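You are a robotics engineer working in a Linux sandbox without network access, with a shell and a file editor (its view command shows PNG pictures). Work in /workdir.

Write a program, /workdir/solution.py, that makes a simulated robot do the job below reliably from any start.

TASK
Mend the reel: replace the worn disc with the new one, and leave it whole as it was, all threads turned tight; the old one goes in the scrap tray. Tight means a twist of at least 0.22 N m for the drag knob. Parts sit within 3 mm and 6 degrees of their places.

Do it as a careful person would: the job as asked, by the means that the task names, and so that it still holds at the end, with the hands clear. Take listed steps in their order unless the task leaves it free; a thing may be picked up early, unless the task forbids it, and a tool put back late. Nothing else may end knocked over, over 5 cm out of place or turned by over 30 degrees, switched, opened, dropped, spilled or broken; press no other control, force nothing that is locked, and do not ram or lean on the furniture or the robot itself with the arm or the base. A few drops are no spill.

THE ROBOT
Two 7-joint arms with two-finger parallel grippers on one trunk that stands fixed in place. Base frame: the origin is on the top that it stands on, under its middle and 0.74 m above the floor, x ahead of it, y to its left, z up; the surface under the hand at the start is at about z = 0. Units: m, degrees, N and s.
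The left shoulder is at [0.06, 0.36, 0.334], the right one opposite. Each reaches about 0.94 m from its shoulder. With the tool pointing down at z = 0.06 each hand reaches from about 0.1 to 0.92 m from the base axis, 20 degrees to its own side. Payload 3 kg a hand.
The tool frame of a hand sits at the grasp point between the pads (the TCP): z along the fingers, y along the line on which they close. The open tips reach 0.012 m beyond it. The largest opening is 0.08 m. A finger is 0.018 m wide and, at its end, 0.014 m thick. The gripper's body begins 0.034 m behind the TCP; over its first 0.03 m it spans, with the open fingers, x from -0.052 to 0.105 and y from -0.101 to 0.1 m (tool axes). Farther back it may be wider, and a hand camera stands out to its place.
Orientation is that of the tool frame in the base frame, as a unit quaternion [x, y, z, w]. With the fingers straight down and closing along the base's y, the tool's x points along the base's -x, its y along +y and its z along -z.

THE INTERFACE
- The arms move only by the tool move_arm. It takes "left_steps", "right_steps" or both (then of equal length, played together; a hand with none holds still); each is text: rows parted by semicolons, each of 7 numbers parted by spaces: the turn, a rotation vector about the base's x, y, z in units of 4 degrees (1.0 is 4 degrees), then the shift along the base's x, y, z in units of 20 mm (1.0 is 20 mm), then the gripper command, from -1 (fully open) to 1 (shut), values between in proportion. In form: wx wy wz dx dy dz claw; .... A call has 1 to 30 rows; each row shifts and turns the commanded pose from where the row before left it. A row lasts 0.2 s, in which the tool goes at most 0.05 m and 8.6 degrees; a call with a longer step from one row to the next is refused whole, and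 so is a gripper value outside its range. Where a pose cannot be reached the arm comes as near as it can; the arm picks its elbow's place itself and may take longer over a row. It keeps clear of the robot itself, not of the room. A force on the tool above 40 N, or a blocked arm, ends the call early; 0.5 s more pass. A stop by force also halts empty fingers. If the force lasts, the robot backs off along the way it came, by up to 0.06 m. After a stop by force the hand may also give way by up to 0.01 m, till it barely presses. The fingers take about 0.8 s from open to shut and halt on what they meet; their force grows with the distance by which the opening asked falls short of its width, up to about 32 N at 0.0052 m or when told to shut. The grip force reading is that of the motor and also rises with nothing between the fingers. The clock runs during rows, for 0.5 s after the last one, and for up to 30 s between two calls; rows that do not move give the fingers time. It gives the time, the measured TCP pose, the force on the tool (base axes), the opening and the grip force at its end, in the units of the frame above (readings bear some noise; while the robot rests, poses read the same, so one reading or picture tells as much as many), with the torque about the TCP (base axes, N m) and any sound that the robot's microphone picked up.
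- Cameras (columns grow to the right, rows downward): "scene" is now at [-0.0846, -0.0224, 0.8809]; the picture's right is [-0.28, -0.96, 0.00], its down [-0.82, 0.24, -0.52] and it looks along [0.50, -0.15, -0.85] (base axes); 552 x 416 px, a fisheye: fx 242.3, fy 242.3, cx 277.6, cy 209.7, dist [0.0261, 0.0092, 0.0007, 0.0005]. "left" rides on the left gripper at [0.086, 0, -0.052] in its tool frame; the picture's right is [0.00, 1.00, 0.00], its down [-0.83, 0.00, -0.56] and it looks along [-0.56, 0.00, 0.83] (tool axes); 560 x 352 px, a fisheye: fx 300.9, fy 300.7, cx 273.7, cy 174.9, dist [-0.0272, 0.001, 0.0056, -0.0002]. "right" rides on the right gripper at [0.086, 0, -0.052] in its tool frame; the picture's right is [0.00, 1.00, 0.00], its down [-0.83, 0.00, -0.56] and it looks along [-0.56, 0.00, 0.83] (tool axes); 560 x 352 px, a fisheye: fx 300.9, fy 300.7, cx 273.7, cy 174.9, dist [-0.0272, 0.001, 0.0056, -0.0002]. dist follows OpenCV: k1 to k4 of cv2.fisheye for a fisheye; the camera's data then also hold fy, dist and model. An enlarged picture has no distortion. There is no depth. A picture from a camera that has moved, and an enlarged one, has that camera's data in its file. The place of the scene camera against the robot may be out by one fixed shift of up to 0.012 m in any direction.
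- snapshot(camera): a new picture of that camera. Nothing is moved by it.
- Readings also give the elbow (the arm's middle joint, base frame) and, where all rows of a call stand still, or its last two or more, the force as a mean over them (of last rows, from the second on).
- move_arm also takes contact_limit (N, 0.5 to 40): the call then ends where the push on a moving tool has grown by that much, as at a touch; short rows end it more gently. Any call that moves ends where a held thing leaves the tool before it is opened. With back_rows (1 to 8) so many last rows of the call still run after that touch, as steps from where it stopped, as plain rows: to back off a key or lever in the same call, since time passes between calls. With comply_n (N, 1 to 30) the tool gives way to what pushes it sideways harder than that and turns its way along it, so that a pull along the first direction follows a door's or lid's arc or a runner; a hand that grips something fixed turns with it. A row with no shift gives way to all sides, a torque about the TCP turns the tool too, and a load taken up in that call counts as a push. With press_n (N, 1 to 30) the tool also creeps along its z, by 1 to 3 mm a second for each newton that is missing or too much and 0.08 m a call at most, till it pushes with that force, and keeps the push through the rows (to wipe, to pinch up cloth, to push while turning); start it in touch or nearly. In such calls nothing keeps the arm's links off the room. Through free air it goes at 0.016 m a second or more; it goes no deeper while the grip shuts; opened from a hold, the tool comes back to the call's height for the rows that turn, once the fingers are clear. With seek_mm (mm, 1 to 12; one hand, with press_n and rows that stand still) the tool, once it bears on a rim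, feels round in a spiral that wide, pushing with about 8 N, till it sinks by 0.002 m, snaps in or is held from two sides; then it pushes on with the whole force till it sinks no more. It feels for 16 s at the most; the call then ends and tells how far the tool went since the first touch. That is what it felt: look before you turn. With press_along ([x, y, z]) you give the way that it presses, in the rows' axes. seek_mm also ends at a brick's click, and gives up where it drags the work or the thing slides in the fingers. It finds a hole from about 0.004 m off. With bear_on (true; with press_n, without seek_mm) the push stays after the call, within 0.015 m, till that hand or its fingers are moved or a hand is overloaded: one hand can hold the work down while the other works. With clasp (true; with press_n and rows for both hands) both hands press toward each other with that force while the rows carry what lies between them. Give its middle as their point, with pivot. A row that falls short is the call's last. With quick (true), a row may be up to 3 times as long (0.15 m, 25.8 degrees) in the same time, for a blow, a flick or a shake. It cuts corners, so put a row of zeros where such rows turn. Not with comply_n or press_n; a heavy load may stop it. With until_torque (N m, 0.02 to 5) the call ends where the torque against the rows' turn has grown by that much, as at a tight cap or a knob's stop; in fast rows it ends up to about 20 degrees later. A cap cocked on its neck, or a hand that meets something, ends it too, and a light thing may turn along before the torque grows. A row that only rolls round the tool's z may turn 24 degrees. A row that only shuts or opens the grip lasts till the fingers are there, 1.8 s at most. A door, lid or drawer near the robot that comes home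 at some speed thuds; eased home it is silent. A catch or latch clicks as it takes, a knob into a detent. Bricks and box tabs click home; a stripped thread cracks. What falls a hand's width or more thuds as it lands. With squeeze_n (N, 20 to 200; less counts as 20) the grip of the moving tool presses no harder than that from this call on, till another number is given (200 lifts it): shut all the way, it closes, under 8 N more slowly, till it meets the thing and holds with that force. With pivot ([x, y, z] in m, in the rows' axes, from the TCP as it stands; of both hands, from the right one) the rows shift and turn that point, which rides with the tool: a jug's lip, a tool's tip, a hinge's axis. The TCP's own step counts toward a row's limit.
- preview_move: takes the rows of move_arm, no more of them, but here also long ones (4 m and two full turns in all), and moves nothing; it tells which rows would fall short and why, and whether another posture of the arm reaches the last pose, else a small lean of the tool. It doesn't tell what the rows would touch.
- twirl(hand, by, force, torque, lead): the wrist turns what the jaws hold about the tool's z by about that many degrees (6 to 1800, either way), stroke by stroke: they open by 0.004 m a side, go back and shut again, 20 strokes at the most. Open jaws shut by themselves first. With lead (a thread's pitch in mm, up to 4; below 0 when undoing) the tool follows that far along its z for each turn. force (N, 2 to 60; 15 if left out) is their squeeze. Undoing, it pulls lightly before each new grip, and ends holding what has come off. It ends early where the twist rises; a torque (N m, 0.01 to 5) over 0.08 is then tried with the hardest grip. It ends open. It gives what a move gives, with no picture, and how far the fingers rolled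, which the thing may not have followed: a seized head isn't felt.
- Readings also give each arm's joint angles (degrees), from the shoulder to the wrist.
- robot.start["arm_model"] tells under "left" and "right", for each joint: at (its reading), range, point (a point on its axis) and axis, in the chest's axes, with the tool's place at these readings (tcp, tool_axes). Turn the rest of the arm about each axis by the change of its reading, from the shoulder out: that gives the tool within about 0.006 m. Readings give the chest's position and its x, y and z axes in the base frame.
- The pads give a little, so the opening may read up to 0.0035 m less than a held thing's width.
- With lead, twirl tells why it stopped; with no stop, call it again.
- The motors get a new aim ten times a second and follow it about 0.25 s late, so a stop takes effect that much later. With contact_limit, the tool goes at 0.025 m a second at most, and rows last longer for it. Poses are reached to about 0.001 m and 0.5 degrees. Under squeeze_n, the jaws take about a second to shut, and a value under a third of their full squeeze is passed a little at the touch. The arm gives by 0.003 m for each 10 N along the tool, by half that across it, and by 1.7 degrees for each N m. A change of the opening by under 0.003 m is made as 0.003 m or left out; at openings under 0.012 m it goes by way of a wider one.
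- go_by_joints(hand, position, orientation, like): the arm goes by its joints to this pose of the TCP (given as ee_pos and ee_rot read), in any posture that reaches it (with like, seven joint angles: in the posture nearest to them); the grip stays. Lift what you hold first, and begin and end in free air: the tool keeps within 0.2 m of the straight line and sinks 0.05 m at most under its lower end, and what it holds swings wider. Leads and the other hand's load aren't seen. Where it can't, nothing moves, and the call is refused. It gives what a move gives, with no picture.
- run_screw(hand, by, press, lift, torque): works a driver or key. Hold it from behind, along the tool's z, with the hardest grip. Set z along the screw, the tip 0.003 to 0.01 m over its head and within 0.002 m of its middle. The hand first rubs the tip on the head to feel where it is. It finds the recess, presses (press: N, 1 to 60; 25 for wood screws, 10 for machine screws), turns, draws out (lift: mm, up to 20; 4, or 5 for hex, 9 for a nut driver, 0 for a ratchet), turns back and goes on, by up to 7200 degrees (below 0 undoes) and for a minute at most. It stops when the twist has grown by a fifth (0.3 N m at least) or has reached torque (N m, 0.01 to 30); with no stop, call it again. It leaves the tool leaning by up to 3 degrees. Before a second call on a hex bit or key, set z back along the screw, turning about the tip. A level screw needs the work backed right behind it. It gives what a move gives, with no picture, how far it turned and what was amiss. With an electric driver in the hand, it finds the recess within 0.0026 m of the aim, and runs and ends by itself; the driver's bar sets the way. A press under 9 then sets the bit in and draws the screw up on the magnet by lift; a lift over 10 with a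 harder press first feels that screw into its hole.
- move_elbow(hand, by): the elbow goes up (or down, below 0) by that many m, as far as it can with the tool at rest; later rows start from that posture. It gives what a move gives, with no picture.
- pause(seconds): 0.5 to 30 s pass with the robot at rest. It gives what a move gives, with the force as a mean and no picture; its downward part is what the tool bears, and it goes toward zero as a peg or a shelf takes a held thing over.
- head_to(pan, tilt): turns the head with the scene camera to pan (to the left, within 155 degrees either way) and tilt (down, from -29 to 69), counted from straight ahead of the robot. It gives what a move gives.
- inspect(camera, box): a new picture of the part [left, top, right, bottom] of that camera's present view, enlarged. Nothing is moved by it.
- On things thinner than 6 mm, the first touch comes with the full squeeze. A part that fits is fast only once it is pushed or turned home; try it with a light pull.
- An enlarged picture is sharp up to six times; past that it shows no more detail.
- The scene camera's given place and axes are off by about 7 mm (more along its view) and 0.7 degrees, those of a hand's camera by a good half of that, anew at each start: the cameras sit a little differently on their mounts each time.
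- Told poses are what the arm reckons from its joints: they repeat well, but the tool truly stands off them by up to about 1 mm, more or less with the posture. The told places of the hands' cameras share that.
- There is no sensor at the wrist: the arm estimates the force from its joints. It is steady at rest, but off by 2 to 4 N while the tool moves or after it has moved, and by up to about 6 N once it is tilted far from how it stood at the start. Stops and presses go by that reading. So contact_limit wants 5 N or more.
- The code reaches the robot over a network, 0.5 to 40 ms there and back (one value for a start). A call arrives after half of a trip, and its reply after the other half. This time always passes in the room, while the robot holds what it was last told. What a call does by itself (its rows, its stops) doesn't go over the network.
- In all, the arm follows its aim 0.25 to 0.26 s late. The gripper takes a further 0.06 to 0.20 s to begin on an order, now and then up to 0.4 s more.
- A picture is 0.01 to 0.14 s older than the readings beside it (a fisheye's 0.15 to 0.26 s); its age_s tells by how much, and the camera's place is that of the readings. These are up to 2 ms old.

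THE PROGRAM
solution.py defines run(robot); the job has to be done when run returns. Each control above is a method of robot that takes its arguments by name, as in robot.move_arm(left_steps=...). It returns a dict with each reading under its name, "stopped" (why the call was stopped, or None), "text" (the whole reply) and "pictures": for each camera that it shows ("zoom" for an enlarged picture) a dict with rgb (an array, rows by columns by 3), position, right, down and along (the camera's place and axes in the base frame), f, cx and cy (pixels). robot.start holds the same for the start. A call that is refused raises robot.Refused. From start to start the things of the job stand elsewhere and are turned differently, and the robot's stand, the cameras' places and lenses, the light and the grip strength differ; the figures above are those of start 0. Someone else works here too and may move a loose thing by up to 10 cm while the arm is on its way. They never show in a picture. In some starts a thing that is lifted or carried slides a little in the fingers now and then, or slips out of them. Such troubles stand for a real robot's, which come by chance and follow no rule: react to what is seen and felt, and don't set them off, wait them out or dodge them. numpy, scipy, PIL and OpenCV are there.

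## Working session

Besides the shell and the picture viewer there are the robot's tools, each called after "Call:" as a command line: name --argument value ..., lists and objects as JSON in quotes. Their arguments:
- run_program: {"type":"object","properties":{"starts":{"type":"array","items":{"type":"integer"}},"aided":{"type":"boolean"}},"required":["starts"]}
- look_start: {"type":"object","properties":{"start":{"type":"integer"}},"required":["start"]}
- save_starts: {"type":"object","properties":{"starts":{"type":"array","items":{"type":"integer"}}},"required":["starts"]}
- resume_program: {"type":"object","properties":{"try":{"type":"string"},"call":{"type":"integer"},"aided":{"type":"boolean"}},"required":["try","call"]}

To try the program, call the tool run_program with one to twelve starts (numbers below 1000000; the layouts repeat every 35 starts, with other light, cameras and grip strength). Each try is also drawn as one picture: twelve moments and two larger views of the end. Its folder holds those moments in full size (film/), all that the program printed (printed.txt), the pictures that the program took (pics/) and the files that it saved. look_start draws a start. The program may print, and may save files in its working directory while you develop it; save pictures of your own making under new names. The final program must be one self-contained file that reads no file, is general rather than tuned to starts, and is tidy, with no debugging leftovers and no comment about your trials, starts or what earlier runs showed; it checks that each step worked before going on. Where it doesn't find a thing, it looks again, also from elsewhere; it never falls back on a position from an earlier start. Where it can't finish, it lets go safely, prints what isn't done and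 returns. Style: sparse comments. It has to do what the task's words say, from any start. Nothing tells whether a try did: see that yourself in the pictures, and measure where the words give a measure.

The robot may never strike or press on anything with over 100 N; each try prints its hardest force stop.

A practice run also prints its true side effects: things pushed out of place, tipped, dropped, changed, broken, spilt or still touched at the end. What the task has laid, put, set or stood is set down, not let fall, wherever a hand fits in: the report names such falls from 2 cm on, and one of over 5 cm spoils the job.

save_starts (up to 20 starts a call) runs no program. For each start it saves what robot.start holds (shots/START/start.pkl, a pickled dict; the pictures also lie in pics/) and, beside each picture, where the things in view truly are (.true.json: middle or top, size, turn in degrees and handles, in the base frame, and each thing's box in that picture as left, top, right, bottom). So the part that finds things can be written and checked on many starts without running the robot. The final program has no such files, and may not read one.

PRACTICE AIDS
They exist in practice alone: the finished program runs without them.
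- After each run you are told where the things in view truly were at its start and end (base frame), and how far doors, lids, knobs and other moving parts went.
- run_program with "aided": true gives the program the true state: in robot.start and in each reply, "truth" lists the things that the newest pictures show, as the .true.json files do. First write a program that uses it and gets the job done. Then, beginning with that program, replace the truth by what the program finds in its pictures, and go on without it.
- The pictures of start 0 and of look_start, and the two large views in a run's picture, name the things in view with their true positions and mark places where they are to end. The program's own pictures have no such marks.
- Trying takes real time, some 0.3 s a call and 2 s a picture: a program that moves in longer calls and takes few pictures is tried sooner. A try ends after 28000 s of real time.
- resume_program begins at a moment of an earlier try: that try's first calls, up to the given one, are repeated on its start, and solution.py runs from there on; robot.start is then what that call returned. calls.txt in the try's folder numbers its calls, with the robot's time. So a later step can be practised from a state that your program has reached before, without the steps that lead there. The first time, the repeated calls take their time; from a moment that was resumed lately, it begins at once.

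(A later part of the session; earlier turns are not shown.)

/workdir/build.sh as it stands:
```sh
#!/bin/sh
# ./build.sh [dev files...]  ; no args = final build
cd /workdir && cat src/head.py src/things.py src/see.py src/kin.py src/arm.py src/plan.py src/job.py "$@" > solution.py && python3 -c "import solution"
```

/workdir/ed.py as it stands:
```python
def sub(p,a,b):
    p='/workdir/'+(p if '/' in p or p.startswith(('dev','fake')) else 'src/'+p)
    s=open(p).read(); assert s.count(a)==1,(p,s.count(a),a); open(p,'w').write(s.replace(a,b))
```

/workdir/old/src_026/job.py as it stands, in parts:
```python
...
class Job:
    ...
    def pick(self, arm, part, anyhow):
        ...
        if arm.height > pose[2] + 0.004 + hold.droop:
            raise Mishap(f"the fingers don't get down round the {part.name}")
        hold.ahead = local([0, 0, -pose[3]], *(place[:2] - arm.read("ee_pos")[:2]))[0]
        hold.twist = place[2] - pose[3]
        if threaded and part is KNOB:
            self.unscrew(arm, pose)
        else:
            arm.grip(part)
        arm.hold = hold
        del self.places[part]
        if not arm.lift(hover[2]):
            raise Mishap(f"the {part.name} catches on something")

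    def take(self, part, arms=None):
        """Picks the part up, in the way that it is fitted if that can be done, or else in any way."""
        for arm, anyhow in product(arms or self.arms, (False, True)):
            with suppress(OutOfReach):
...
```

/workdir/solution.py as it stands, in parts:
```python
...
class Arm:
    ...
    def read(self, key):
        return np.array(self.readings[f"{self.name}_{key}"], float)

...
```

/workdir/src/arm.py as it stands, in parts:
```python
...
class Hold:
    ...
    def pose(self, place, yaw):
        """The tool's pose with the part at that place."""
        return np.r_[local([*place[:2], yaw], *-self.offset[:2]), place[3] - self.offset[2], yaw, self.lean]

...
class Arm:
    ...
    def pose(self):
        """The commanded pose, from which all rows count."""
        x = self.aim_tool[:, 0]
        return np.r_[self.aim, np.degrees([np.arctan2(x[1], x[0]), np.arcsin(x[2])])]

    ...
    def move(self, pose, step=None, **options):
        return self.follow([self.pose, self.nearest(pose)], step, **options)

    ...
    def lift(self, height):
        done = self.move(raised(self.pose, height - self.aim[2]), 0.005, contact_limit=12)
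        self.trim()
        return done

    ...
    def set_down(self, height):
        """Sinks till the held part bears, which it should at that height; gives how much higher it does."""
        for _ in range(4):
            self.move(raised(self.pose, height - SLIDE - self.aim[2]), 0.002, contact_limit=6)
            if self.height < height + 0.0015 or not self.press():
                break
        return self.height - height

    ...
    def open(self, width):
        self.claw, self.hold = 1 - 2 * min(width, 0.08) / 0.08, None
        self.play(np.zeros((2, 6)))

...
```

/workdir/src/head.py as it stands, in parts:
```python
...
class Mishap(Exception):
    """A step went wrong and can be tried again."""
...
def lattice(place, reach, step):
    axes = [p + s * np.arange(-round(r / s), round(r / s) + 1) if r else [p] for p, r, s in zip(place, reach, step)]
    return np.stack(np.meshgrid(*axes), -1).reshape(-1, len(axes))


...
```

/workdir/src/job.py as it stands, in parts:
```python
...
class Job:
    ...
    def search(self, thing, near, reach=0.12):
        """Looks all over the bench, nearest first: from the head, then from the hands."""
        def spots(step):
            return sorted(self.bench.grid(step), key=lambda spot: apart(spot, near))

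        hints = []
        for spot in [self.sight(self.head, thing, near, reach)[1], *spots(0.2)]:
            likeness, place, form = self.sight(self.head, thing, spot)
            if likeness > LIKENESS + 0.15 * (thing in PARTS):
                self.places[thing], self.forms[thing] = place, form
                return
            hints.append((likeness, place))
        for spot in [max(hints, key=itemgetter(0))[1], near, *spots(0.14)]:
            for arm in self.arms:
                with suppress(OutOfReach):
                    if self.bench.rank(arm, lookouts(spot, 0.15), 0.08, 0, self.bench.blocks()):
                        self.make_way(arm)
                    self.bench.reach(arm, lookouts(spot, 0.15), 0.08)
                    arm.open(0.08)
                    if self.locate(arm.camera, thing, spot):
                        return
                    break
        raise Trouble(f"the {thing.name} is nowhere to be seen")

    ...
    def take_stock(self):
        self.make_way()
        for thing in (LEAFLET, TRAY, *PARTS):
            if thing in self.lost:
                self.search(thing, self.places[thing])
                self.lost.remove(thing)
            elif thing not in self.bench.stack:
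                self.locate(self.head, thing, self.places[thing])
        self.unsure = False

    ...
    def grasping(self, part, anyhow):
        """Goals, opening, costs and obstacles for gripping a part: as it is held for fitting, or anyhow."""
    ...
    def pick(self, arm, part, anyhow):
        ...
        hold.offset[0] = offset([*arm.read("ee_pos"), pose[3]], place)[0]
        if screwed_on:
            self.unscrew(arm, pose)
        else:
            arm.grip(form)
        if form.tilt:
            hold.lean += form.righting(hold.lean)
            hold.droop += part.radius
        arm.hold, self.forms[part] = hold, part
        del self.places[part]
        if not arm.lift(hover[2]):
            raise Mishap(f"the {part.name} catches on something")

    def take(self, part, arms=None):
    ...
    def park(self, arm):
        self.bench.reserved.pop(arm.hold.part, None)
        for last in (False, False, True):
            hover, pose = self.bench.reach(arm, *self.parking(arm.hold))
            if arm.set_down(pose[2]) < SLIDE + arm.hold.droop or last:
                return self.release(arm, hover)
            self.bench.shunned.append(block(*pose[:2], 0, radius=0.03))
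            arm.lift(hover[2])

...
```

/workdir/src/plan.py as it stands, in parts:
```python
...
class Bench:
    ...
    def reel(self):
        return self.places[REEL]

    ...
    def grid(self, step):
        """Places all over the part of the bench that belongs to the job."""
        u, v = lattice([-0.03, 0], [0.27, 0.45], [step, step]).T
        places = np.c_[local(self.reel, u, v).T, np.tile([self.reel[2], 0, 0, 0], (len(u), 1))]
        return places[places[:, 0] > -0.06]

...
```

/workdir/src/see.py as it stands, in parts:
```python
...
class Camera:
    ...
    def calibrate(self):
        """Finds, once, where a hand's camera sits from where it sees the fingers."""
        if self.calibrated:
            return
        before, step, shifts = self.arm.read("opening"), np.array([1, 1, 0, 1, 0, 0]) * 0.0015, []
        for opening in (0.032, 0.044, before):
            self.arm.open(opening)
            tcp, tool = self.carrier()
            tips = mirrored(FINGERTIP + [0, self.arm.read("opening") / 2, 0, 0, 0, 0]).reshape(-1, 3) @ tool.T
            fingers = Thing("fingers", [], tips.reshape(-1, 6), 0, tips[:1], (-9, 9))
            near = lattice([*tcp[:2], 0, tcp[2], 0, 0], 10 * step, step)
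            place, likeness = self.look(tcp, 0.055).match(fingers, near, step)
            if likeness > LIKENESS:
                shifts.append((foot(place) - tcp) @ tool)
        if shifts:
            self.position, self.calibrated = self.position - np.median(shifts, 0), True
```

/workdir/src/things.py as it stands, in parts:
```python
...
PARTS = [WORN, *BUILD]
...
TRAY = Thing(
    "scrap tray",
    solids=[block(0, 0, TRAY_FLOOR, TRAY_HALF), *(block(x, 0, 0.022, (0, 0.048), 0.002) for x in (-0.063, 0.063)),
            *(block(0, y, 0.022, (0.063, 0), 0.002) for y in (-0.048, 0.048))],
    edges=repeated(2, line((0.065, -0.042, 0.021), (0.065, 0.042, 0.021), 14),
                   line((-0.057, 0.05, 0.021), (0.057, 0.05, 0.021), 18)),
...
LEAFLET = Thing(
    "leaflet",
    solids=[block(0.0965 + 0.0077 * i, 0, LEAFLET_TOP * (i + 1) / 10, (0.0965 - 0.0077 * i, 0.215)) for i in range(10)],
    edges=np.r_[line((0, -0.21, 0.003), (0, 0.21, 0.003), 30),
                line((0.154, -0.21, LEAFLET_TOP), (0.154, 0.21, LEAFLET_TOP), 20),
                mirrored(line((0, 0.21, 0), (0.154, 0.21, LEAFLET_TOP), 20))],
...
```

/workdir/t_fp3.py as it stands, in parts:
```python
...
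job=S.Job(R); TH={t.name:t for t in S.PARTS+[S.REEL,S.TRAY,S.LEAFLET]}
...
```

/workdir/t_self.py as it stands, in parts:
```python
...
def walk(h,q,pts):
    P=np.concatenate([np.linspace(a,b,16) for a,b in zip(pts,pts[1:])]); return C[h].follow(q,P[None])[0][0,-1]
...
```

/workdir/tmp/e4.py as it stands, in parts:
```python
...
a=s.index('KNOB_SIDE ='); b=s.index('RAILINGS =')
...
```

```bash
cd /workdir && cat src/kin.py src/arm.py src/plan.py
```

```text
# The arms

FOREARM = [(0.35, 0, 0.065), (0.28, 0, 0.065), (0.22, 0.01, 0.065), (0.15, 0.06, 0.05), (0.08, 0.08, 0.05),
           (0, 0.075, 0.06), (0, 0, 0.062)]
HAND = ([(0, 0, z, 0.05) for z in (-0.225, -0.18, -0.14)]
        + [(0, y, -0.13, 0.032) for y in (-0.06, 0.06)]
        + [(0, y, -0.082, 0.031) for y in np.linspace(-0.074, 0.074, 5)]
        + [(0, y, -0.053, 0.021) for y in np.linspace(-0.083, 0.083, 9)]
        + [(0.088, y, -0.06, 0.02) for y in (-0.008, 0.008)] + [(0.055, 0, -0.078, 0.012)]
        + [(-0.04, y, z, 0.016) for y in (-0.007, 0.007) for z in (-0.056, -0.07)])
FINGER = [(0, 0.017, -0.026, 0.012), (0, 0.011, -0.011, 0.011), (0, 0.006, 0.003, 0.0105)]
UPPER_ARM, WRIST, LINKS = 6, 13, 16
EASY_POSTURE = np.radians([50, 25, 0, 105, 0, 50, -45])
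SHOULDER = {"left": (0.06, 0.36), "right": (0.06, -0.36)}
REST = {"left": (0.34, 0.52, 0.44), "right": (0.28, -0.58, 0.44)}
SLIDE = 0.009  # how far a part may have slid down in the fingers
LEANING_GRIP = 0.0165  # the least height of a leaning tool


def hand_balls(opening):
    return np.array(HAND + [(x, s * (opening / 2 + y), z, r) for x, y, z, r in FINGER for s in (-1, 1)])


class Chain:
    """Kinematics of one arm, for many postures at once."""

    def __init__(self, model, chest):
        self.at = np.radians(model["at"])
        self.low, self.high = np.radians(model["range"]).T
        self.point = np.array(model["point"]) + chest
        self.axis = np.array(model["axis"])
        self.tcp = np.array(model["tcp"]) + chest
        self.tool = np.array(model["tool_axes"]).T

    def slack(self, q):
        return np.minimum(q - self.low, self.high - q).min(-1)

    def forward(self, q):
        turns = rotation((q - self.at)[..., None] * self.axis)
        frame, point = np.eye(3), np.broadcast_to(self.point[0], q.shape[:-1] + (3,))
        points, axes = [], []
        for i, link in enumerate(np.diff([*self.point, self.tcp], axis=0)):
            frame = frame @ turns[..., i, :, :]
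            points.append(point)
            axes.append(frame @ self.axis[i])
            point = point + frame @ link
        return np.stack(points, -2), np.stack(axes, -2), point, frame @ self.tool

    def follow(self, q, paths, swivel=None):
        """Postures along paths of poses, and by how much each pose is missed.

        Without a swivel (the slope of the elbow's axis) the joints move as little as they can, as under rows.
        """
        q = np.broadcast_to(q, (len(paths), 7))
        weight = 0.3 * (swivel is not None)
        low = np.where((np.arange(7) == 5) & (weight > 0), 0.1, self.low)
        postures, misses = [], []
        for poses in paths.transpose(1, 0, 2):
            aim = attitude(poses[:, 3], poses[:, 4])
            for _ in range(4):
                points, axes, tcp, tool = self.forward(q)
                twist = np.cross(tool, aim, axis=1).sum(2) / 2
                slope = np.cross(axes, axes[:, 3:4])[..., 2:] * (np.arange(7) < 3)[:, None]
                error = np.c_[poses[:, :3] - tcp, 0.3 * twist, weight * ((swivel if weight else 0) - axes[:, 3, 2])]
                jac = np.concatenate([np.cross(axes, tcp[:, None] - points), 0.3 * axes, weight * slope], 2)
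                for _ in range(2):
                    gram = jac.transpose(0, 2, 1) @ jac + 1e-4 * np.eye(7)
                    step = (jac @ np.linalg.solve(gram, error[..., None]))[..., 0]
                    jac[((q <= low) & (step < 0)) | ((q >= self.high) & (step > 0))] = 0
                q = np.clip(q + np.clip(step, -0.5, 0.5), low, self.high)
            postures.append(q)
            misses.append(np.linalg.norm(error[:, :6], axis=1))
        return np.stack(postures, 1), np.stack(misses, 1)

    def balls(self, q, hand):
        """Spheres (x, y, z, radius) that cover the arm: the links from the shoulder out, then the hand."""
        points, axes, tcp, tool = self.forward(q)
        p, a = np.moveaxis(points, -2, 0), np.moveaxis(axes, -2, 0)
        fore, side = a[4] * self.axis[0, 2], a[5] * self.axis[0, 2]
        links = [(p[1] + s * a[1], 0.065) for s in (-0.065, 0, 0.065)]
        links += [(p[1] + s * (p[2] - p[1]), 0.065) for s in (0.3, 0.55, 0.8)]
        links += [(p[3] + s * a[3], 0.07) for s in (-0.05, 0.05)]
        links += [(p[4] - s * fore + t * side, r) for s, t, r in FOREARM]
        links += [((p[4] + tcp - 0.207 * tool[..., 2]) / 2, 0.06)]
        links = np.stack([np.concatenate([c, np.full_like(c[..., :1], r)], -1) for c, r in links], -2)
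        return np.concatenate([links, carried(hand, tcp, tool)], -2).astype(np.float32)


@dataclass
class Hold:
    """How a part sits in the fingers."""
    part: Part
    lean: float
    offset: np.ndarray  # from the TCP to its foot: ahead, to the left and up
    twist: float = 0  # its yaw less the tool's
    droop: float = 0  # how much lower its rim hangs for being askew

    @classmethod
    def planned(cls, part, lean):
        return cls(part, lean, np.array([0.004 * np.sign(lean), 0, -max(part.grip, LEANING_GRIP * (lean != 0))]))

    def place(self, pose):
        """The part's place with the tool at that pose."""
        return np.r_[local(pose[[0, 1, 3]], *self.offset[:2]), pose[3] + self.twist, pose[2] + self.offset[2], 0, 0]

    def pose(self, place, yaw):
        """The tool's pose with the part at that place."""
        return np.r_[local([*place[:2], yaw], *-self.offset[:2]), place[3] - self.offset[2], yaw, self.lean]

    def balls(self):
        """Spheres round the part's foot, in tool axes."""
        rim = ring(self.part.radius - 0.008, 0, 12)[:, :3]
        end = local([0, 0, self.twist], CRANK_ARM if self.part is CRANK else self.part.radius / 2)
        centres = np.r_[rim, rim / 2, np.outer(np.linspace(-1, 1, 7), [*end, 0])] + self.offset + [0, 0, 0.008]
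        return np.c_[centres @ attitude(0, self.lean), np.full(len(centres), 0.012)]

    def fit_for_spindle(self):
        square = abs(wrap(self.twist, self.part.flats or 1)) < 5
        return square and self.lean == self.part.lean and np.hypot(*self.offset[:2]) < 0.01


class Arm:
    def __init__(self, robot, name, readings):
        self.robot, self.name, self.readings = robot, name, readings
        self.chain = Chain(robot.start["arm_model"][name], np.array(readings["chest position"]))
        self.camera = Camera(robot, name, robot.start["pictures"][name], self)
        self.claw, self.hold, self.gripped = -1.0, None, 0
        self.aim, self.aim_tool = self.read("ee_pos"), self.tool
        x, y = SHOULDER[name]
        self.foot = [block(x, y, 0.33, radius=0.06), block(x - 0.04, y, 0.165, (0.04, 0), 0.1)]

    def read(self, key):
        return np.array(self.readings[f"{self.name}_{key}"], float)

    @property
    def joints(self):
        return np.radians(self.read("joint angles"))

    @property
    def tool(self):
        return Rotation.from_quat(self.read("ee_rot")).as_matrix()

    @property
    def height(self):
        return self.read("ee_pos")[2]

    @property
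    def pose(self):
        """The commanded pose, from which all rows count."""
        x = self.aim_tool[:, 0]
        return np.r_[self.aim, np.degrees([np.arctan2(x[1], x[0]), np.arcsin(x[2])])]

    def update(self, reply, by_rows=True):
        """Takes in the reply to a move; tells whether the move ran to its end."""
        self.readings.update(reply)
        done = not reply["stopped"] and "out of reach" not in reply["text"]
        if not (done and by_rows):
            self.aim, self.aim_tool = self.read("ee_pos"), self.tool
        if self.hold and (self.read("opening") < 0.6 * self.gripped or self.read("gripper_force") < 8):
            hold, self.hold = self.hold, None
            raise Dropped(hold.part, hold.place(self.pose))
        return done

    def steps(self, poses):
        poses = np.array(poses)
        tools = np.concatenate([[self.aim_tool], attitude(poses[:, 3], poses[:, 4])])
        turns = Rotation.from_matrix(tools[1:] @ tools[:-1].transpose(0, 2, 1)).as_rotvec(degrees=True)
        return np.c_[turns, np.diff([self.aim, *poses[:, :3]], axis=0)]

    def rows(self, steps):
        rows = np.c_[steps / [4, 4, 4, 0.02, 0.02, 0.02], np.full(len(steps), self.claw)]
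        return {f"{self.name}_steps": "; ".join(" ".join(f"{v:.4f}" for v in row) for row in rows)}

    def play(self, steps, **options):
        """Runs the steps (turn in degrees, shift in metres); tells whether all of them ran."""
        for some in np.split(np.array(steps, float), range(30, len(steps), 30)):
            reply = self.robot.move_arm(**self.rows(some), **options)
            for step in some:
                self.aim, self.aim_tool = self.aim + step[3:], rotation(np.radians(step[:3])) @ self.aim_tool
            if not self.update(reply, "press_n" not in options):
                return False
        return True

    def can_follow(self, path):
        try:
            return "short" not in self.robot.preview_move(**self.rows(self.steps(legs(path, 3))))["text"]
        except self.robot.Refused:
            return False

    def follow(self, path, step=None, **options):
        poses, step = [], step or (0.016 if self.hold else 0.026)
        for a, b in zip(path, path[1:]):
            length, turn = np.linalg.norm(b[:3] - a[:3]), np.linalg.norm(b[3:] - a[3:])
            if length or turn or not poses:
                poses += [*np.linspace(a, b, int(max(length / step, turn / 7.5)) + 2)[1:], b]
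        done = self.play(self.steps(poses), **options)
        if not options:
            self.trim()
        return done

    def trim(self):
        """In free air, brings the aim in line with the reading, which may itself be a millimetre off."""
        error = self.read("ee_pos") - self.aim
        self.aim = self.aim + error - np.clip(error, -0.001, 0.001) / 2

    def take_posture(self, pose, joints):
        orientation = Rotation.from_matrix(attitude(*pose[3:])).as_quat()
        try:
            reply = self.robot.go_by_joints(hand=self.name, position=pose[:3].tolist(),
                                            orientation=orientation.tolist(), like=np.degrees(joints).tolist())
        except self.robot.Refused:
            return False
        return self.update(reply, by_rows=False)

    def nearest(self, pose):
        return turned(pose, 360 * round((self.pose[3] - pose[3]) / 360))

    def move(self, pose, step=None, **options):
        return self.follow([self.pose, self.nearest(pose)], step, **options)

    def lower(self, pose):
        """Lines up over the pose and sinks to it, unless something is in the way."""
        pose = self.nearest(pose)
        return self.follow([self.pose, raised(pose, 0.8 * (self.aim[2] - pose[2])), pose], 0.004, contact_limit=8)

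    def lift(self, height):
        done = self.move(raised(self.pose, height - self.aim[2]), 0.005, contact_limit=12)
        self.trim()
        return done

    def tug(self):
        """Pulls up lightly; tells whether the tool rose."""
        before = self.height
        self.play([[0, 0, 0, 0, 0, 0.002]] * 2)
        return self.height > before + 0.0015

    def press(self, **options):
        """Presses down for a moment; tells whether the tool sank."""
        before = self.height
        self.play(np.zeros((8, 6)), press_n=8, press_along=[0, 0, -1], **options)
        return self.height < before - 0.002

    def set_down(self, height):
        """Sinks till the held part bears, which it should at that height; gives how much higher it does."""
        for _ in range(4):
            self.move(raised(self.pose, height - SLIDE - self.aim[2]), 0.002, contact_limit=6)
            if self.height < height + 0.0015 or not self.press():
                break
        return self.height - height

    def roll(self, angle, rate, **options):
        """Turns about the upright tool's axis and follows the thread."""
        count = int(abs(angle) / rate) + 1
        return self.play(np.tile([0, 0, angle, 0, 0, angle / 360 * PITCH], (count, 1)) / count, **options)

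    def swing(self, pose, angle):
        """Turns the open hand by about that angle, to a pose nearby."""
        angle += wrap(pose[3] - self.pose[3] - angle)
        count = int(abs(angle) / 24) + 1
        self.play([*self.steps([turned(pose, -angle)]), *[[0, 0, angle / count, 0, 0, 0]] * count, [0] * 6])
        self.trim()

    def open(self, width):
        self.claw, self.hold = 1 - 2 * min(width, 0.08) / 0.08, None
        self.play(np.zeros((2, 6)))

    def grip(self, part, squeeze=30):
        self.claw = 1.0
        self.play(np.zeros((3, 6)), squeeze_n=squeeze)
        self.gripped = self.read("opening")
        if abs(self.gripped - part.width) > 0.003:
            raise Mishap(f"the fingers have missed the {part.name}")


# Finding clear ways

def crowding(room, own):
    return np.exp(-room / 0.012) + np.exp(-own / 0.015)


class Bench:
    """What stands where, and clear ways between it."""

    def __init__(self, arms):
        self.arms = arms
        self.places, self.reserved, self.shunned = {}, {}, []
        self.random = np.random.default_rng(0)
        self.whim = 0  # how much chance has a say in the choice of goals, so that a failing step is varied
        self.mast = [block(0, 0, 1, radius=0.03), block(0, 0, 0.05, radius=0.05)]
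        self.trunk = self.mast + [b for arm in arms for b in arm.foot]

    @property
    def reel(self):
        return self.places[REEL]

    @property
    def stack(self):
        """The parts on the spindle, from the bottom up."""
        threaded = [part for part in PARTS if part in self.places and self.on_spindle(self.places[part])]
        return sorted(threaded, key=lambda part: self.places[part][3])

    def on_spindle(self, place):
        return apart(place, self.reel) < 0.0045

    def blocks(self, without=None):
        found = [b for thing, at in self.places.items() if thing.name != without for b in placed(thing.solids, at)]
        return found if LEAFLET in self.places else found + [block(0, 0, LEAFLET_TOP, (2, 2))]

    def around(self, part, place):
        """What is in the way of a hand that handles the part at that place."""
        snug = 0.072 * self.on_spindle(place)
        return [b for b in self.blocks(part.name) if b[2] > place[3] + 0.003 and apart(b, place) >= snug]

    def grid(self, step):
        """Places all over the part of the bench that belongs to the job."""
        u, v = lattice([-0.03, 0], [0.27, 0.45], [step, step]).T
        places = np.c_[local(self.reel, u, v).T, np.tile([self.reel[2], 0, 0, 0], (len(u), 1))]
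        return places[places[:, 0] > -0.06]

    def ground(self, thing, places):
        """Those of the places where the thing can stand, each at the height of what lies there.

        The collar isn't looked for on a loose disc, whose hub looks much the same.
        """
        places[:, 3] = 0
        if not isinstance(thing, Part):
            return places
        behind_leaflet = placed([block(0.31, 0, LEAFLET_TOP, (0.3, 0.22))], self.places[LEAFLET])
        hubs = [block(*place[:2], SPINDLE_TIP, radius=0.022) for part, place in self.places.items()
                if thing.name == COLLAR.name and part in (NEW, WORN) and not self.on_spindle(place)]
        for b in self.blocks(thing.name) + behind_leaflet + hubs:
            if min(b[3:5]) + b[5] > 0.01:
                places[:, 3] = np.maximum(places[:, 3], b[2] * (flat_gap(places, b) <= 0))
        return places[places[:, 3] < SPINDLE_TIP]

    def gaps(self, arm, postures, hand, blocks):
        """Clearances of the arm from the things around, and from the robot itself."""
        other = next(a for a in self.arms if a is not arm)
        balls = arm.chain.balls(postures, hand)
        links = balls[..., UPPER_ARM:LINKS, :]
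        room = np.minimum(gap_to_blocks(links, self.blocks()), (links[..., 2] - links[..., 3]).min(-1)) - 0.01
        room = np.minimum(room, gap_to_blocks(balls[..., LINKS:, :], blocks))
        own = np.min([gap_to_blocks(balls, self.mast) - 0.005,
                      gap_to_blocks(balls, other.foot) - 0.02,
                      gap_between(balls, other.chain.balls(other.joints, hand_balls(0.08))) - 0.025,
                      gap_to_blocks(balls[..., WRIST - 2:, :], arm.foot) - 0.01,
                      gap_between(balls[..., WRIST:, :], balls[..., :UPPER_ARM, :]) - 0.02], 0)
        return room, own

    def strain(self, arm, postures, miss, hand, blocks):
        """A cost for each row of postures; infinite where the arm can't take them up."""
        room, own = (g.min(1) for g in self.gaps(arm, postures, hand, blocks))
        slack = arm.chain.slack(postures).min(1)
        elbow = np.minimum(postures[..., 3] - 0.6, 2.85 - postures[..., 3]).min(1)
        costs = crowding(room, own) + sum(np.exp(-v / 0.12) for v in (slack, elbow, postures[..., 5].min(1)))
        return np.where((miss.max(1) < 0.002) & (room > 0) & (own > -0.015), costs, np.inf)

    def rank(self, arm, goals, opening, costs, blocks):
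        """The goals that the arm can take up, best first, each with a posture, its own cost and its strain.

        A goal is a row of poses that the arm is to pass through.
        """
        if not len(goals):
            return []
        goals, hand = np.array(goals, float), hand_balls(opening)
        costs = costs + self.whim * self.random.random(len(goals))
        balls = carried(hand, goals[..., :3], attitude(goals[..., 3], goals[..., 4]))
        room, own = gap_to_blocks(balls, blocks).min(1), gap_to_blocks(balls, self.trunk).min(1)
        keep = [i for i in np.argsort(costs + crowding(room, own)) if room[i] > 0 and own[i] > 0][:120]
        if not keep:
            return []
        keep, back, swivel = (a.ravel() for a in np.meshgrid(keep, [0, 360], [-0.7, -0.35, 0, 0.35, 0.7]))
        goals, costs = goals[keep], costs[keep]
        _, _, tcp, tool = arm.chain.forward(EASY_POSTURE)
        start = np.r_[tcp, np.degrees(np.arctan2(tool[1, 0], tool[0, 0])), 0]
        goals[..., 3] += (start[3] + (goals[:, 0, 3] - start[3]) % 360 - back - goals[:, 0, 3])[:, None]
        first = arm.chain.follow(EASY_POSTURE, np.linspace(start, goals[:, 0], 6, axis=1), swivel)[0][:, -1]
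        postures, miss = arm.chain.follow(first, legs(goals, 5))
        strain, fit = np.full(len(goals), np.inf), miss.max(1) < 0.002
        strain[fit] = self.strain(arm, postures[fit], miss[fit], hand, blocks)
        totals, best = costs + strain + 0.2 * np.abs(swivel) + np.abs(first - arm.joints)[:, 6] / 25, []
        while len(best) < 8 and totals.min() < np.inf:
            i = totals.argmin()
            best.append((goals[i], first[i], costs[i], strain[i]))
            totals[np.abs(first - first[i]).max(1) < 0.3] = np.inf
            totals[apart(goals[:, 0].T, goals[i, 0]) < 0.06] += 0.1
        return best

    def stopovers(self, a, b, count):
        """Points to pass between two poses: over the line between them, and scattered over the bench."""
        low, high = sorted((a[2], b[2]))
        points = self.random.uniform([0.14, -0.5, low - 0.1], [0.55, 0.4, max(high, 0.42)], (count, 3))
        points[:, 2] = np.maximum(points[:, 2], self.random.choice([low, high], count))
        direct = [(*(a + s * (b - a))[:2], max(z, high)) for s in (0, 0.5, 1) for z in (0, 0.12, 0.19, 0.26, 0.38)]
        points[:len(direct)] = direct
        return points

    def passing(self, arm, postures):
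        """Clearances of the arm with its fingers and its load as they are now."""
        hand = hand_balls(arm.read("opening"))
        return self.gaps(arm, postures, np.r_[hand, arm.hold.balls()] if arm.hold else hand, self.blocks())

    def hazard(self, arm, postures, miss):
        """A cost for each passage through a row of postures; its ends may be closer to things than its middle."""
        room, own = self.passing(arm, postures)
        tcp = arm.chain.forward(postures)[2]
        needed = np.full(room.shape, 0.012)
        for end in (0, -1):
            away = np.linalg.norm(tcp - tcp[:, [end]], axis=-1)
            needed = np.minimum(needed, room[:, [end]] - 0.002 + 0.05 * away)
        clear = (miss.max(1) < 0.003) & (room > needed).all(1) & (own.min(1) > np.minimum(-0.018, own[:, 0] - 0.003))
        lengths = np.linalg.norm(np.diff(tcp, axis=1), axis=-1)
        if arm.hold:
            leaflet = flat_gap(tcp[:, 1:], placed(LEAFLET.solids, self.places[LEAFLET])[0]) - arm.hold.part.radius
            lengths *= 1 + 15 * tcp[:, 1:, 2] + 10 * (leaflet < 0.01)
        swings = (np.diff(postures[..., :6], axis=1) ** 2).sum((1, 2)) / 2
        cramp = np.exp(-arm.chain.slack(postures).min(1) / 0.05)
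        return np.where(clear, lengths.sum(1) + swings + cramp + crowding(room.min(1) - 0.01, own.min(1)), np.inf)

    def ways(self, arm, goal, posture, hand, blocks, most):
        """The best clear paths for rows from here through the goal, with their costs, that end in no more strain."""
        here = arm.pose
        tools = arm.chain.forward(np.linspace(arm.joints, posture, 20))[3]
        turn = wrap(np.diff(np.degrees(np.arctan2(tools[:, 1, 0], tools[:, 0, 0])))).sum()
        goal = turned(goal, 360 * np.round((here[3] + turn - goal[0, 3]) / 360))
        paths = []
        for point in self.stopovers(here, goal[0], 50):
            for share, rise in ((0.5, (1, 1)), (0, (1, 1)), (0, self.random.random(2))):
                up, over = (raised(p, r * (point[2] - p[2])) for p, r in zip((here, goal[0]), rise))
                turns = [np.r_[point, (here + s * (goal[0] - here))[3:]] for s in (share, 1 - share)]
                paths.append([here, up, *turns, over, *goal])
        paths = np.array(paths)
        postures, miss = arm.chain.follow(arm.joints, legs(paths, 12))
        strain = self.strain(arm, postures[:, 60::2], miss[:, 60:], hand, blocks)
        fit = np.flatnonzero(strain < most)
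        costs = strain[fit] + self.hazard(arm, postures[fit, :61], miss[fit]) if len(fit) else []
        return [(costs[i], paths[fit[i]]) for i in np.argsort(costs)[:4] if costs[i] < np.inf]

    def travel(self, arm, paths, end):
        """Follows, up to the pose numbered end, the first of the paths that the arm can follow; gives the rest."""
        for path in paths:
            if arm.can_follow(path):
                if not arm.follow(path[:end + 1]) or np.linalg.norm(arm.read("ee_pos") - path[end, :3]) > 0.005:
                    raise Mishap(f"the {arm.name} arm was held up")
                return path[end:]

    def change_posture(self, arm, goal, posture):
        """Goes by rows into free air, by the joints to a posture that suits the goal, and by rows to the goal."""
        points, ends = self.stopovers(arm.pose, goal[0], 120), []
        for pose, joints in ((arm.pose, arm.joints), (goal[0], posture)):
            paths = np.array([[pose, raised(pose, rise * (p[2] - pose[2])), [*p, pose[3], lean * pose[4]]]
                              for p in points for rise, lean in ((1, 1), self.random.random(2))])
            postures, miss = arm.chain.follow(joints, legs(paths, 12))
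            last = postures[:, -1]
            room, own = self.passing(arm, last)
            costs = self.hazard(arm, postures, miss) + crowding(room - 0.04, own - 0.02)
            costs[(room < 0.04) | (own < 0.01) | (arm.chain.slack(last) < 0.1)] = np.inf
            order = np.argsort(costs)[:np.isfinite(costs).sum()]
            ends.append([(costs[i], paths[i], last[i]) for i in np.r_[order[:8], order[8:80:6]]])
        pairs = [(a, b) for a in ends[0] for b in ends[1]]
        if not pairs:
            return None
        room, own = (g.min(1) for g in self.passing(arm, np.array([np.linspace(a[2], b[2], 25) for a, b in pairs])))
        costs = np.array([a[0] + b[0] + np.linalg.norm(a[1][2, :3] - b[1][2, :3]) for a, b in pairs])
        costs += crowding(room - 0.05, own - 0.01)
        for i in [i for i in np.argsort(costs) if room[i] > 0.035 and own[i] > 0][:10]:
            (_, out, _), (_, back, joints) = pairs[i]
            if self.travel(arm, [out], 2) is not None:
                changed = arm.take_posture(back[-1], joints)
                return self.travel(arm, [np.r_[back[::-1], goal[1:]]], 2) if changed else None

    def reach(self, arm, goals, opening, costs=0, blocks=None):
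        """Takes the arm to the first pose of the best goal, and gives that goal."""
        hand, blocks = hand_balls(opening), blocks or self.blocks()
        ranked = self.rank(arm, goals, opening, costs, blocks)

        def by_rows(choices, most):
            ways = [(cost + more, path) for goal, posture, cost, _ in choices
                    for more, path in self.ways(arm, goal, posture, hand, blocks, most)]
            return self.travel(arm, [path for _, path in sorted(ways, key=itemgetter(0))], 5)

        reached = by_rows(ranked[:4], ranked[0][3] + 1.2) if ranked else None
        for choice in ranked:
            if reached is None:
                reached = self.change_posture(arm, *choice[:2])
            if reached is None:
                reached = by_rows([choice], np.inf)
        if reached is None:
            raise OutOfReach(f"the {arm.name} arm finds no clear way")
        return reached

    def headroom(self, arm):
        """The height, straight above the tool, at which the hand and its load are free."""
        hand = np.r_[hand_balls(arm.read("opening")), arm.hold.balls() if arm.hold else np.zeros((0, 4))]
        points = arm.aim + np.outer(np.arange(0, 0.11, 0.005), [0, 0, 1])
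        gaps = gap_to_blocks(carried(hand, points, arm.tool), self.blocks() + [block(0, 0, 0.03, (2, 2))])
        return points[np.minimum(gaps, 0.012).argmax(), 2]

    def free_spots(self, part):
        """Places on the bare bench where the left arm can take a part up again, and a cost for each."""
        others = self.blocks() + self.trunk + self.shunned
        others += [b for p, place in self.reserved.items() for b in placed(p.solids, place)]
        others += [block(*place[:2], 0, radius=0.045) for p, place in self.places.items() if p in (NEW, WORN)]
        places = np.concatenate([self.grid(0.02) + [0, 0, yaw, 0, 0, 0] for yaw in range(0, 360, 45)])
        ends = np.stack([local(places.T, s * CRANK_ARM * (part is CRANK)).T for s in (-1, 0, 1)], 1)
        gap = np.min([flat_gap(ends, b).min(1) for b in others], 0) - part.radius
        reach = apart(places.T, SHOULDER["left"])
        costs = apart(places.T, self.reel) + np.exp(-gap / 0.015) + 0.05 * self.random.random(len(places))
        costs += np.exp((0.33 - reach) / 0.04) + np.exp((reach - 0.78) / 0.04)
        costs += np.exp((0.1 - np.min([flat_gap(places, b) for b in self.trunk], 0)) / 0.06)
        keep = (gap > 0.012) & (reach > 0.32) & (reach < 0.78) & (places[:, 0] > 0.08)
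        return places[keep], costs[keep]
```

```bash
cd /workdir && ls runs | tail -70 | tr '\n' ' '; echo; grep -h "Setback" runs/02[0-9]*/printed.txt | sed 's/^.*Setback/Setback/' | sort | uniq -c | sort -rn; grep -l "catches" runs/02*/printed.txt; cat ed.py; cat ft.sh
```

```text
020_start42 020_start43 020_start44 020_start45 020_start46 020_start47 020_start49 021_start36 021_start50 021_start51 021_start52 021_start53 021_start54 021_start70 021_start74 021_start75 021_start78 021_start80 021_start83 022_start0 022_start1 022_start2 023_start115 023_start54 023_start87 024_start115 024_start54 024_start87 025_start122 025_start150 025_start71 025_start73 025_start76 025_start77 025_start79 025_start81 025_start84 025_start89 026_start105 026_start107 026_start109 026_start110 026_start112 026_start113 026_start117 026_start118 026_start120 026_start124 026_start157 026_start185 027_start141 027_start142 027_start143 027_start145 027_start148 027_start152 028_start117 028_start176 028_start178 028_start181 028_start184 028_start188 029_start117 029_start122 029_start71 029_start73 029_start76 029_start79 029_start84 029_start89 
     22 Setback: the drag knob left the fingers.
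     20 Setback: the crank left the fingers.
     16 Setback: the brass collar left the fingers.
     15 Setback: the drag knob is not where it was.
     13 Setback: the crank is not where it was.
     13 Setback: no hand gets at the crank.
     12 Setback: the spool left the fingers.
     11 Setback: the left arm was held up.
     10 Setback: no hand gets at the new disc.
      7 Setback: the right arm was held up.
      7 Setback: the fingers have missed the brass collar.
      7 Setback: the drag knob doesn't get tight.
      6 Setback: the new disc left the fingers.
      6 Setback: no hand gets at the brass collar.
      5 Setback: the worn disc left the fingers.
      5 Setback: the new disc is not where it was.
      5 Setback: the fingers don't get down round the crank.
      2 Setback: the fingers have missed the new disc.
      2 Setback: the brass collar is not where it was.
      1 Setback: the right arm finds no clear way.
      1 Setback: the left arm finds no clear way.
      1 Setback: the fingers don't get down round the worn disc.
      1 Setback: the brass collar catches on something.
runs/029_start89/printed.txt
def sub(p,a,b):
    p='/workdir/'+(p if '/' in p or p.startswith(('dev','fake')) else 'src/'+p)
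    s=open(p).read(); assert s.count(a)==1,(p,s.count(a),a); open(p,'w').write(s.replace(a,b))
export OMP_NUM_THREADS=1 OPENBLAS_NUM_THREADS=1
(python3 fake.py $(seq $1 2 $2) > tmp/a.txt 2>&1 &  python3 fake.py $(seq $(($1+1)) 2 $2) > tmp/b.txt 2>&1; wait); cat tmp/a.txt tmp/b.txt | cut -c1-170 | uniq
```

```bash
cd /workdir && cp -r src old/src_029 && cat > tmp/e5.py <<'EOF'
import sys; sys.path.insert(0,'/workdir')
from ed import sub
sub('job.py', "for thing in (LEAFLET, TRAY, *PARTS):", "for thing in (TRAY, *PARTS):")
sub('job.py', """        arm.hold, self.forms[part] = hold, part
        del self.places[part]
        if not arm.lift(hover[2]):
            raise Mishap(f"the {part.name} catches on something")
""", """        arm.hold = hold
        if not any(arm.lift(hover[2]) for _ in range(2)):
            arm.move(pose, 0.004)
            arm.open(grasping[1])
            raise Mishap(f"the {part.name} catches on something")
        self.forms[part] = part
        del self.places[part]
""")
EOF
python3 tmp/e5.py && grep -n "grid(" src/*.py; grep -l "doesn't get tight" runs/02*/printed.txt; grep -c "held up" runs/02[4-9]*/printed.txt | grep -v ":0"; cat dev.py
```

```text
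src/head.py:95:    return np.stack(np.meshgrid(*axes), -1).reshape(-1, len(axes))
src/job.py:68:            return sorted(self.bench.grid(step), key=lambda spot: apart(spot, near))
src/plan.py:40:    def grid(self, step):
src/plan.py:98:        keep, back, swivel = (a.ravel() for a in np.meshgrid(keep, [0, 360], [-0.7, -0.35, 0, 0.35, 0.7]))
src/plan.py:230:        places = np.concatenate([self.grid(0.02) + [0, 0, yaw, 0, 0, 0] for yaw in range(0, 360, 45)])
runs/020_start36/printed.txt
runs/024_start115/printed.txt:1
runs/025_start77/printed.txt:1
runs/025_start81/printed.txt:7
runs/029_start76/printed.txt:4
runs/029_start89/printed.txt:3


import time as _time, pickle as _pickle, traceback as _tb
NAMES={KNOB:'drag knob',COLLAR:'brass collar',CRANK:'reel crank',SPOOL:'line spool',WORN:'worn disc',NEW:'new disc',TRAY:'scrap'}
class Log:
    def __init__(s,robot):
        s.r=robot; s.start=robot.start; s.Refused=robot.Refused; s.f=open('log.txt','w'); s.n=0; s.last=dict(robot.start); s.T={}; s.seen={}; s.job=None
        s.note_truth(robot.start); Log.it=s
    def note(s,*a):
        s.f.write('>> '+' '.join(str(np.round(np.float64(x),4).tolist()) if isinstance(x,(np.ndarray,float,np.floating)) else str(x) for x in a).replace(', ',' ')+'\n'); s.f.flush()
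    def note_truth(s,r):
        out=[]
        for t in r.get('truth') or []:
            s.T[t['name']]=t; d=f"{t['name']} {t.get('centre',t.get('top'))} y{t['yaw']} t{t.get('tilt')}"
            if s.seen.get(t['name'])!=d: out.append(d); s.seen[t['name']]=d
        if out: s.f.write('      TRUTH '+'; '.join(out)+'\n')
    def raw(s,name,k): return getattr(s.r,name)(**k)
    def __getattr__(s,name):
        def call(**k):
            s.n+=1
            try: r=s.raw(name,k)
            except s.Refused as e:
                s.f.write(f'#{s.n} {name} {str(k)[:100]} REFUSED {e}\n'); s.f.flush(); raise
            h=k.get('hand') or ('right' if 'right_steps' in k else 'left')
            kk=' '.join(f'{b.count(";")+1}r' if a.endswith('_steps') else f'{a[:7]}={b}' for a,b in k.items() if a not in('position','orientation','like','hand','press_along'))
            if h+'_ee_pos' in r:
                s.last.update(r); M=Rotation.from_quat(r[h+'_ee_rot']).as_matrix()
                e=np.degrees([np.arctan2(M[1,0],M[0,0]),np.arcsin(M[2,0]),np.arcsin(M[2,1])])
                extra=[l for l in r['text'].split('\n') if not l.startswith(('time_s','left_','right_','chest','head pan','stops so far')) and 'joints allow' not in l]
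                extra=' | '.join(extra).replace('the force on the tool changed by as much as was asked','TOUCH').split('; the commanded')[0]
                held=s.job and getattr(s.job,h).hold
                s.f.write(f"#{s.n} {name[:2]} {h[0]}{'*' if held else ''} {kk} t{r['time_s']:.0f} {r[h+'_ee_pos']} [{e[0]:.1f} {e[1]:.0f}] F{r[h+'_ft_force']} Tz{r[h+'_ft_torque'][2]} o{r[h+'_opening']} g{r[h+'_gripper_force']} {extra[:200]}\n".replace(', ',' '))
            elif name=='preview_move' and 'short' in r['text']:
                s.f.write(f"#{s.n} {name} {kk} {r['text'][:200]}\n")
            s.note_truth(r); s.f.flush()
            return r
        return call
def hook(cls,name):
    def deco(f):
        orig=getattr(cls,name); setattr(cls,name,lambda *a,**k:f(orig,*a,**k))
    return deco
@hook(Camera,'look')
def _(orig,s,point,radius):
    v=orig(s,point,radius); L=Log.it; p=v.picture; v.tag=f'p{L.n:04d} {s.name}'
    _pickle.dump(dict(pic={**p,'rgb':cv2.imencode('.jpg',p['rgb'],[cv2.IMWRITE_JPEG_QUALITY,97])[1]},position=v.position,axes=v.axes,truth=list(L.T.values()),camera=s.name,point=point,
        tag=_tb.extract_stack()[-3].name,places={t.name:q.copy() for t,q in L.job.places.items()},last={a:b for a,b in L.last.items() if a.startswith(('left_','right_'))}),open(f'p{L.n:04d}.pkl','wb'))
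    return v
@hook(View,'match')
def _(orig,s,thing,places,step):
    t0=_time.time(); p,l=orig(s,thing,places,step); t=Log.it.T.get({a.name:b for a,b in NAMES.items()}.get(thing.name)); e=''
    if t: e='err '+str(np.round(1000*np.r_[p[:2]-t.get('centre',t.get('top'))[:2],p[3]-t.get('foot_top_z',[0])[0]],1).tolist())
    Log.it.note('see',s.tag,thing.name+(f'@{thing.tilt}' if getattr(thing,'tilt',0) else ''),f'{l:.2f}',foot(p),np.round(p[[2,4,5]]),e,f'{_time.time()-t0:.1f}s')
    return p,l
@hook(Job,'next_step')
def _(orig,s):
    r=orig(s); Log.it.note('STEP',r and (r[0].__name__,r[1].name)); return r
@hook(Job,'note')
def _(orig,s,m):
    Log.it.note('MISHAP',m); print(f'#{Log.it.n}',end=' '); orig(s,m)
@hook(Job,'__init__')
def _(orig,s,robot):
    orig(s,robot); Log.it.job=s
final_run=run
def run(robot):
    t0=_time.process_time(); R=Log(robot); final_run(R); print('t',R.last['time_s'],'cpu',round(_time.process_time()-t0))
```

```bash
cd /workdir && cat > tmp/e6.py <<'EOF'
import sys; sys.path.insert(0,'/workdir')
from ed import sub
sub('job.py', "            arm.move(pose, 0.004)\n", "            arm.set_down(pose[2])\n")
sub('plan.py', '''    def grid(self, step):
        """Places all over the part of the bench that belongs to the job."""
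        u, v = lattice([-0.03, 0], [0.27, 0.45], [step, step]).T
''', '''    def grid(self, step, span):
        """Places all over the bench, up to a span either side of the reel."""
        u, v = lattice([-0.03, 0], [0.27, span], [step, step]).T
''')
sub('plan.py', "self.grid(0.02) +", "self.grid(0.02, 0.45) +")
sub('job.py', "self.bench.grid(step), key", "self.bench.grid(step, 0.55), key")
sub('job.py', "for spot in [max(hints, key=itemgetter(0))[1], near, *spots(0.14)]:",
 "for spot in [max(hints, key=itemgetter(0))[1], near, *(spot for spot in spots(0.14) if spot[0] > 0.03)]:")
EOF
python3 tmp/e6.py && ./build.sh dev.py; cat t_form.py; cat t_fp3.py
```

```text
import sys,numpy as np,cv2,time
import solution as S
from t_fall import *
PART={'reel crank':S.CRANK,'drag knob':S.KNOB,'brass collar':S.COLLAR}
ALL+=[(r,'drag knob',.035) for r in('028_start117','027_start148','027_start145','025_start73','028_start176','028_start184')]+[('025_start79','reel crank',.07),('025_start84','drag knob',.035)]
out=[]
for run,name,R in ALL:
    if len(sys.argv)>1 and sys.argv[1] not in name: continue
    part=PART[name]; C=list(cases(run,name)); C=[c for c in C if c[1]['centre']==C[-1][1]['centre']]
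    C=[c for c in C if c[0]['camera']=='scene'][-1:]+sorted([c for c in C if c[0]['camera']!='scene'],key=lambda c:-c[3])[:4]
    print(run[4:],name,C[0][1]['tilt'],end=': ')
    for i,(d,t,u,s) in enumerate(C):
        v=S.View(d['pic'],d['position'],d['axes']); near=np.array([*t['centre'][:2],t['yaw'],0,0,0.])
        r=[v.seek(f,near,0.03) for f in [part,*S.FALLEN[part]]]; k=1+np.argmax([l for _,l in r[1:]]); p=r[k][0]; f=S.FALLEN[part][k-1]
        print(d['camera'][0],'/'.join(f'{l:.2f}'[1:] for _,l in r),np.round(1000*S.local([0,0,-p[2]],*(near[:2]-p[:2]))).astype(int).tolist(),end=' | ')
        if i<5 and t['tilt'] in(90,) or i<2 and t['tilt']==180 and '025' not in run:
            im=crop(d['pic']['rgb'],u,s,R,260); z=(v.project(f.edges[:,:3],p[None])[0]-complex(*u))*130/(R*s)+130+130j
            for q in z: cv2.circle(im,(int(q.real),int(q.imag)),1,(255,0,0),-1)
            out.append(im)
    print()
mont(out,'tmp/m.png',6,1.0)
# upright parts / empty places: how do the fallen forms score?   + hand read_yaws
import glob,pickle,sys,numpy as np,cv2,random,time
from collections import defaultdict
import solution as S
class R: start=pickle.load(open('shots/19/start.pkl','rb'))
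job=S.Job(R); TH={t.name:t for t in S.PARTS+[S.REEL,S.TRAY,S.LEAFLET]}
files=sorted(glob.glob('runs/02[0146]_*/p0*.pkl')); random.seed(int(sys.argv[1])); random.shuffle(files)
rec=[]; om=S.View.match
def m(s,t,*a):
    r=om(s,t,*a); rec.append((getattr(t,'tilt',0),r[1],r[0])); return r
S.View.match=m
class Cam:
    arm=None
    def look(s,*a): return s.v
T=defaultdict(list); Fp=defaultdict(list); t0=time.time()
for f in files:
    d=pickle.load(open(f,'rb'))
    if d['tag'] not in('locate','sight') or 'leaflet' not in d['places'] or 'start117' in f: continue
    if time.time()-t0>float(sys.argv[2]): break
    c=Cam(); c.v=S.View({**d['pic'],'rgb':cv2.imdecode(d['pic']['rgb'],1)},d['position'],d['axes'])
    for name,place in d['places'].items():
        t=TH[name]; job.places.clear(); job.places.update({TH[k]:v.copy() for k,v in d['places'].items()}); rec.clear()
        if t not in S.FALLEN: continue
        if np.allclose(S.foot(place),d['point']):
            t1=time.time(); job.sight(c,t,place); fl=[r[1] for r in rec if r[0]]
            if fl: T[name].append((rec[0][1]-max(fl),time.time()-t1))
        elif S.apart(place,d['point'])>.22 and random.random()<.6:
            job.sight(c,t,np.array([*d['point'][:2],0,0,0,0])); b=max([r for r in rec if r[0]],key=lambda r:r[1]); Fp[name].append(b[1])
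            if b[1]>.45: print(f[5:],name,round(b[1],2),S.local([0,0,-job.bench.reel[2]],*(b[2][:2]-job.bench.reel[:2])).round(3),b[2][3])
for k in sorted(T): print('margin',k,len(T[k]),np.sort(np.array(T[k])[:,0])[:5].round(2),'time',np.mean(T[k],0)[1].round(1))
for k in sorted(Fp): print('false',k,len(Fp[k]),np.sort(Fp[k])[-5:].round(2))
```

```bash
cd /workdir && timeout 560 sh ft.sh 0 9
```

```text
0 ok 69 437 gbj 0 0 carry 3.5 top 0.20 
2 ok 59 420 gbj 0 0 carry 2.3 top 0.17 
4 ok 71 501 gbj 1 0 carry 3.9 top 0.20 l:pick:0
6 ok 75 435 gbj 0 0 carry 4.6 top 0.35 
8 ok 72 411 gbj 0 0 carry 2.5 top 0.29 
1 ok 73 443 gbj 0 0 carry 3.1 top 0.17 
3 ok 62 460 gbj 0 0 carry 3.9 top 0.19 
5 ok 79 462 gbj 0 0 carry 2.8 top 0.17 l:pick:0
7 ok 83 457 gbj 0 0 carry 3.5 top 0.17 l:pick:0
9 ok 74 438 gbj 0 0 carry 3.3 top 0.19 
```

```bash
cd /workdir && python3 - <<'EOF'
import sys; sys.path.insert(0,'/workdir')
from ed import sub
sub('see.py', "        if self.calibrated:\n", "        if self.calibrated or self.arm.hold:\n")
EOF
./build.sh && wc -l solution.py && awk 'length>120{print FILENAME": "FNR": "length}' solution.py; (python3 -m pyflakes solution.py || true) 2>&1 | head; python3 - <<'EOF'
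import ast,re,collections
s=open('/workdir/solution.py').read(); t=ast.parse(s)
names=collections.Counter(re.findall(r'[A-Za-z_]\w*',s))
defs=[n.name for n in ast.walk(t) if isinstance(n,(ast.FunctionDef,ast.ClassDef))]
defs+=[x.id for n in t.body if isinstance(n,ast.Assign) for tt in n.targets for x in ast.walk(tt) if isinstance(x,ast.Name)]
defs+=[a.asname or a.name for n in t.body if isinstance(n,(ast.Import,ast.ImportFrom)) for a in n.names]
defs+=[n.attr for n in ast.walk(t) if isinstance(n,ast.Attribute) and isinstance(n.ctx,ast.Store)]
print([d for d in set(defs) if names[d]<2])
EOF
grep -n "open(\|print(" solution.py | grep -v "arm.open\|left.open\|def open"
```

```text
1372 solution.py
python3.13: No module named pyflakes
[]
1344:        print(f"Setback: {mishap}.")
1363:        print(f"Stopped, as {reason}. Not done: {', '.join(undone) or 'the last look'}.")
1370:        print("The new disc is in, the drag knob is tight and the worn disc lies in the scrap tray.")
```

```bash
cd /workdir && cp solution.py old/final_030.py
```

```text
(no output)
```

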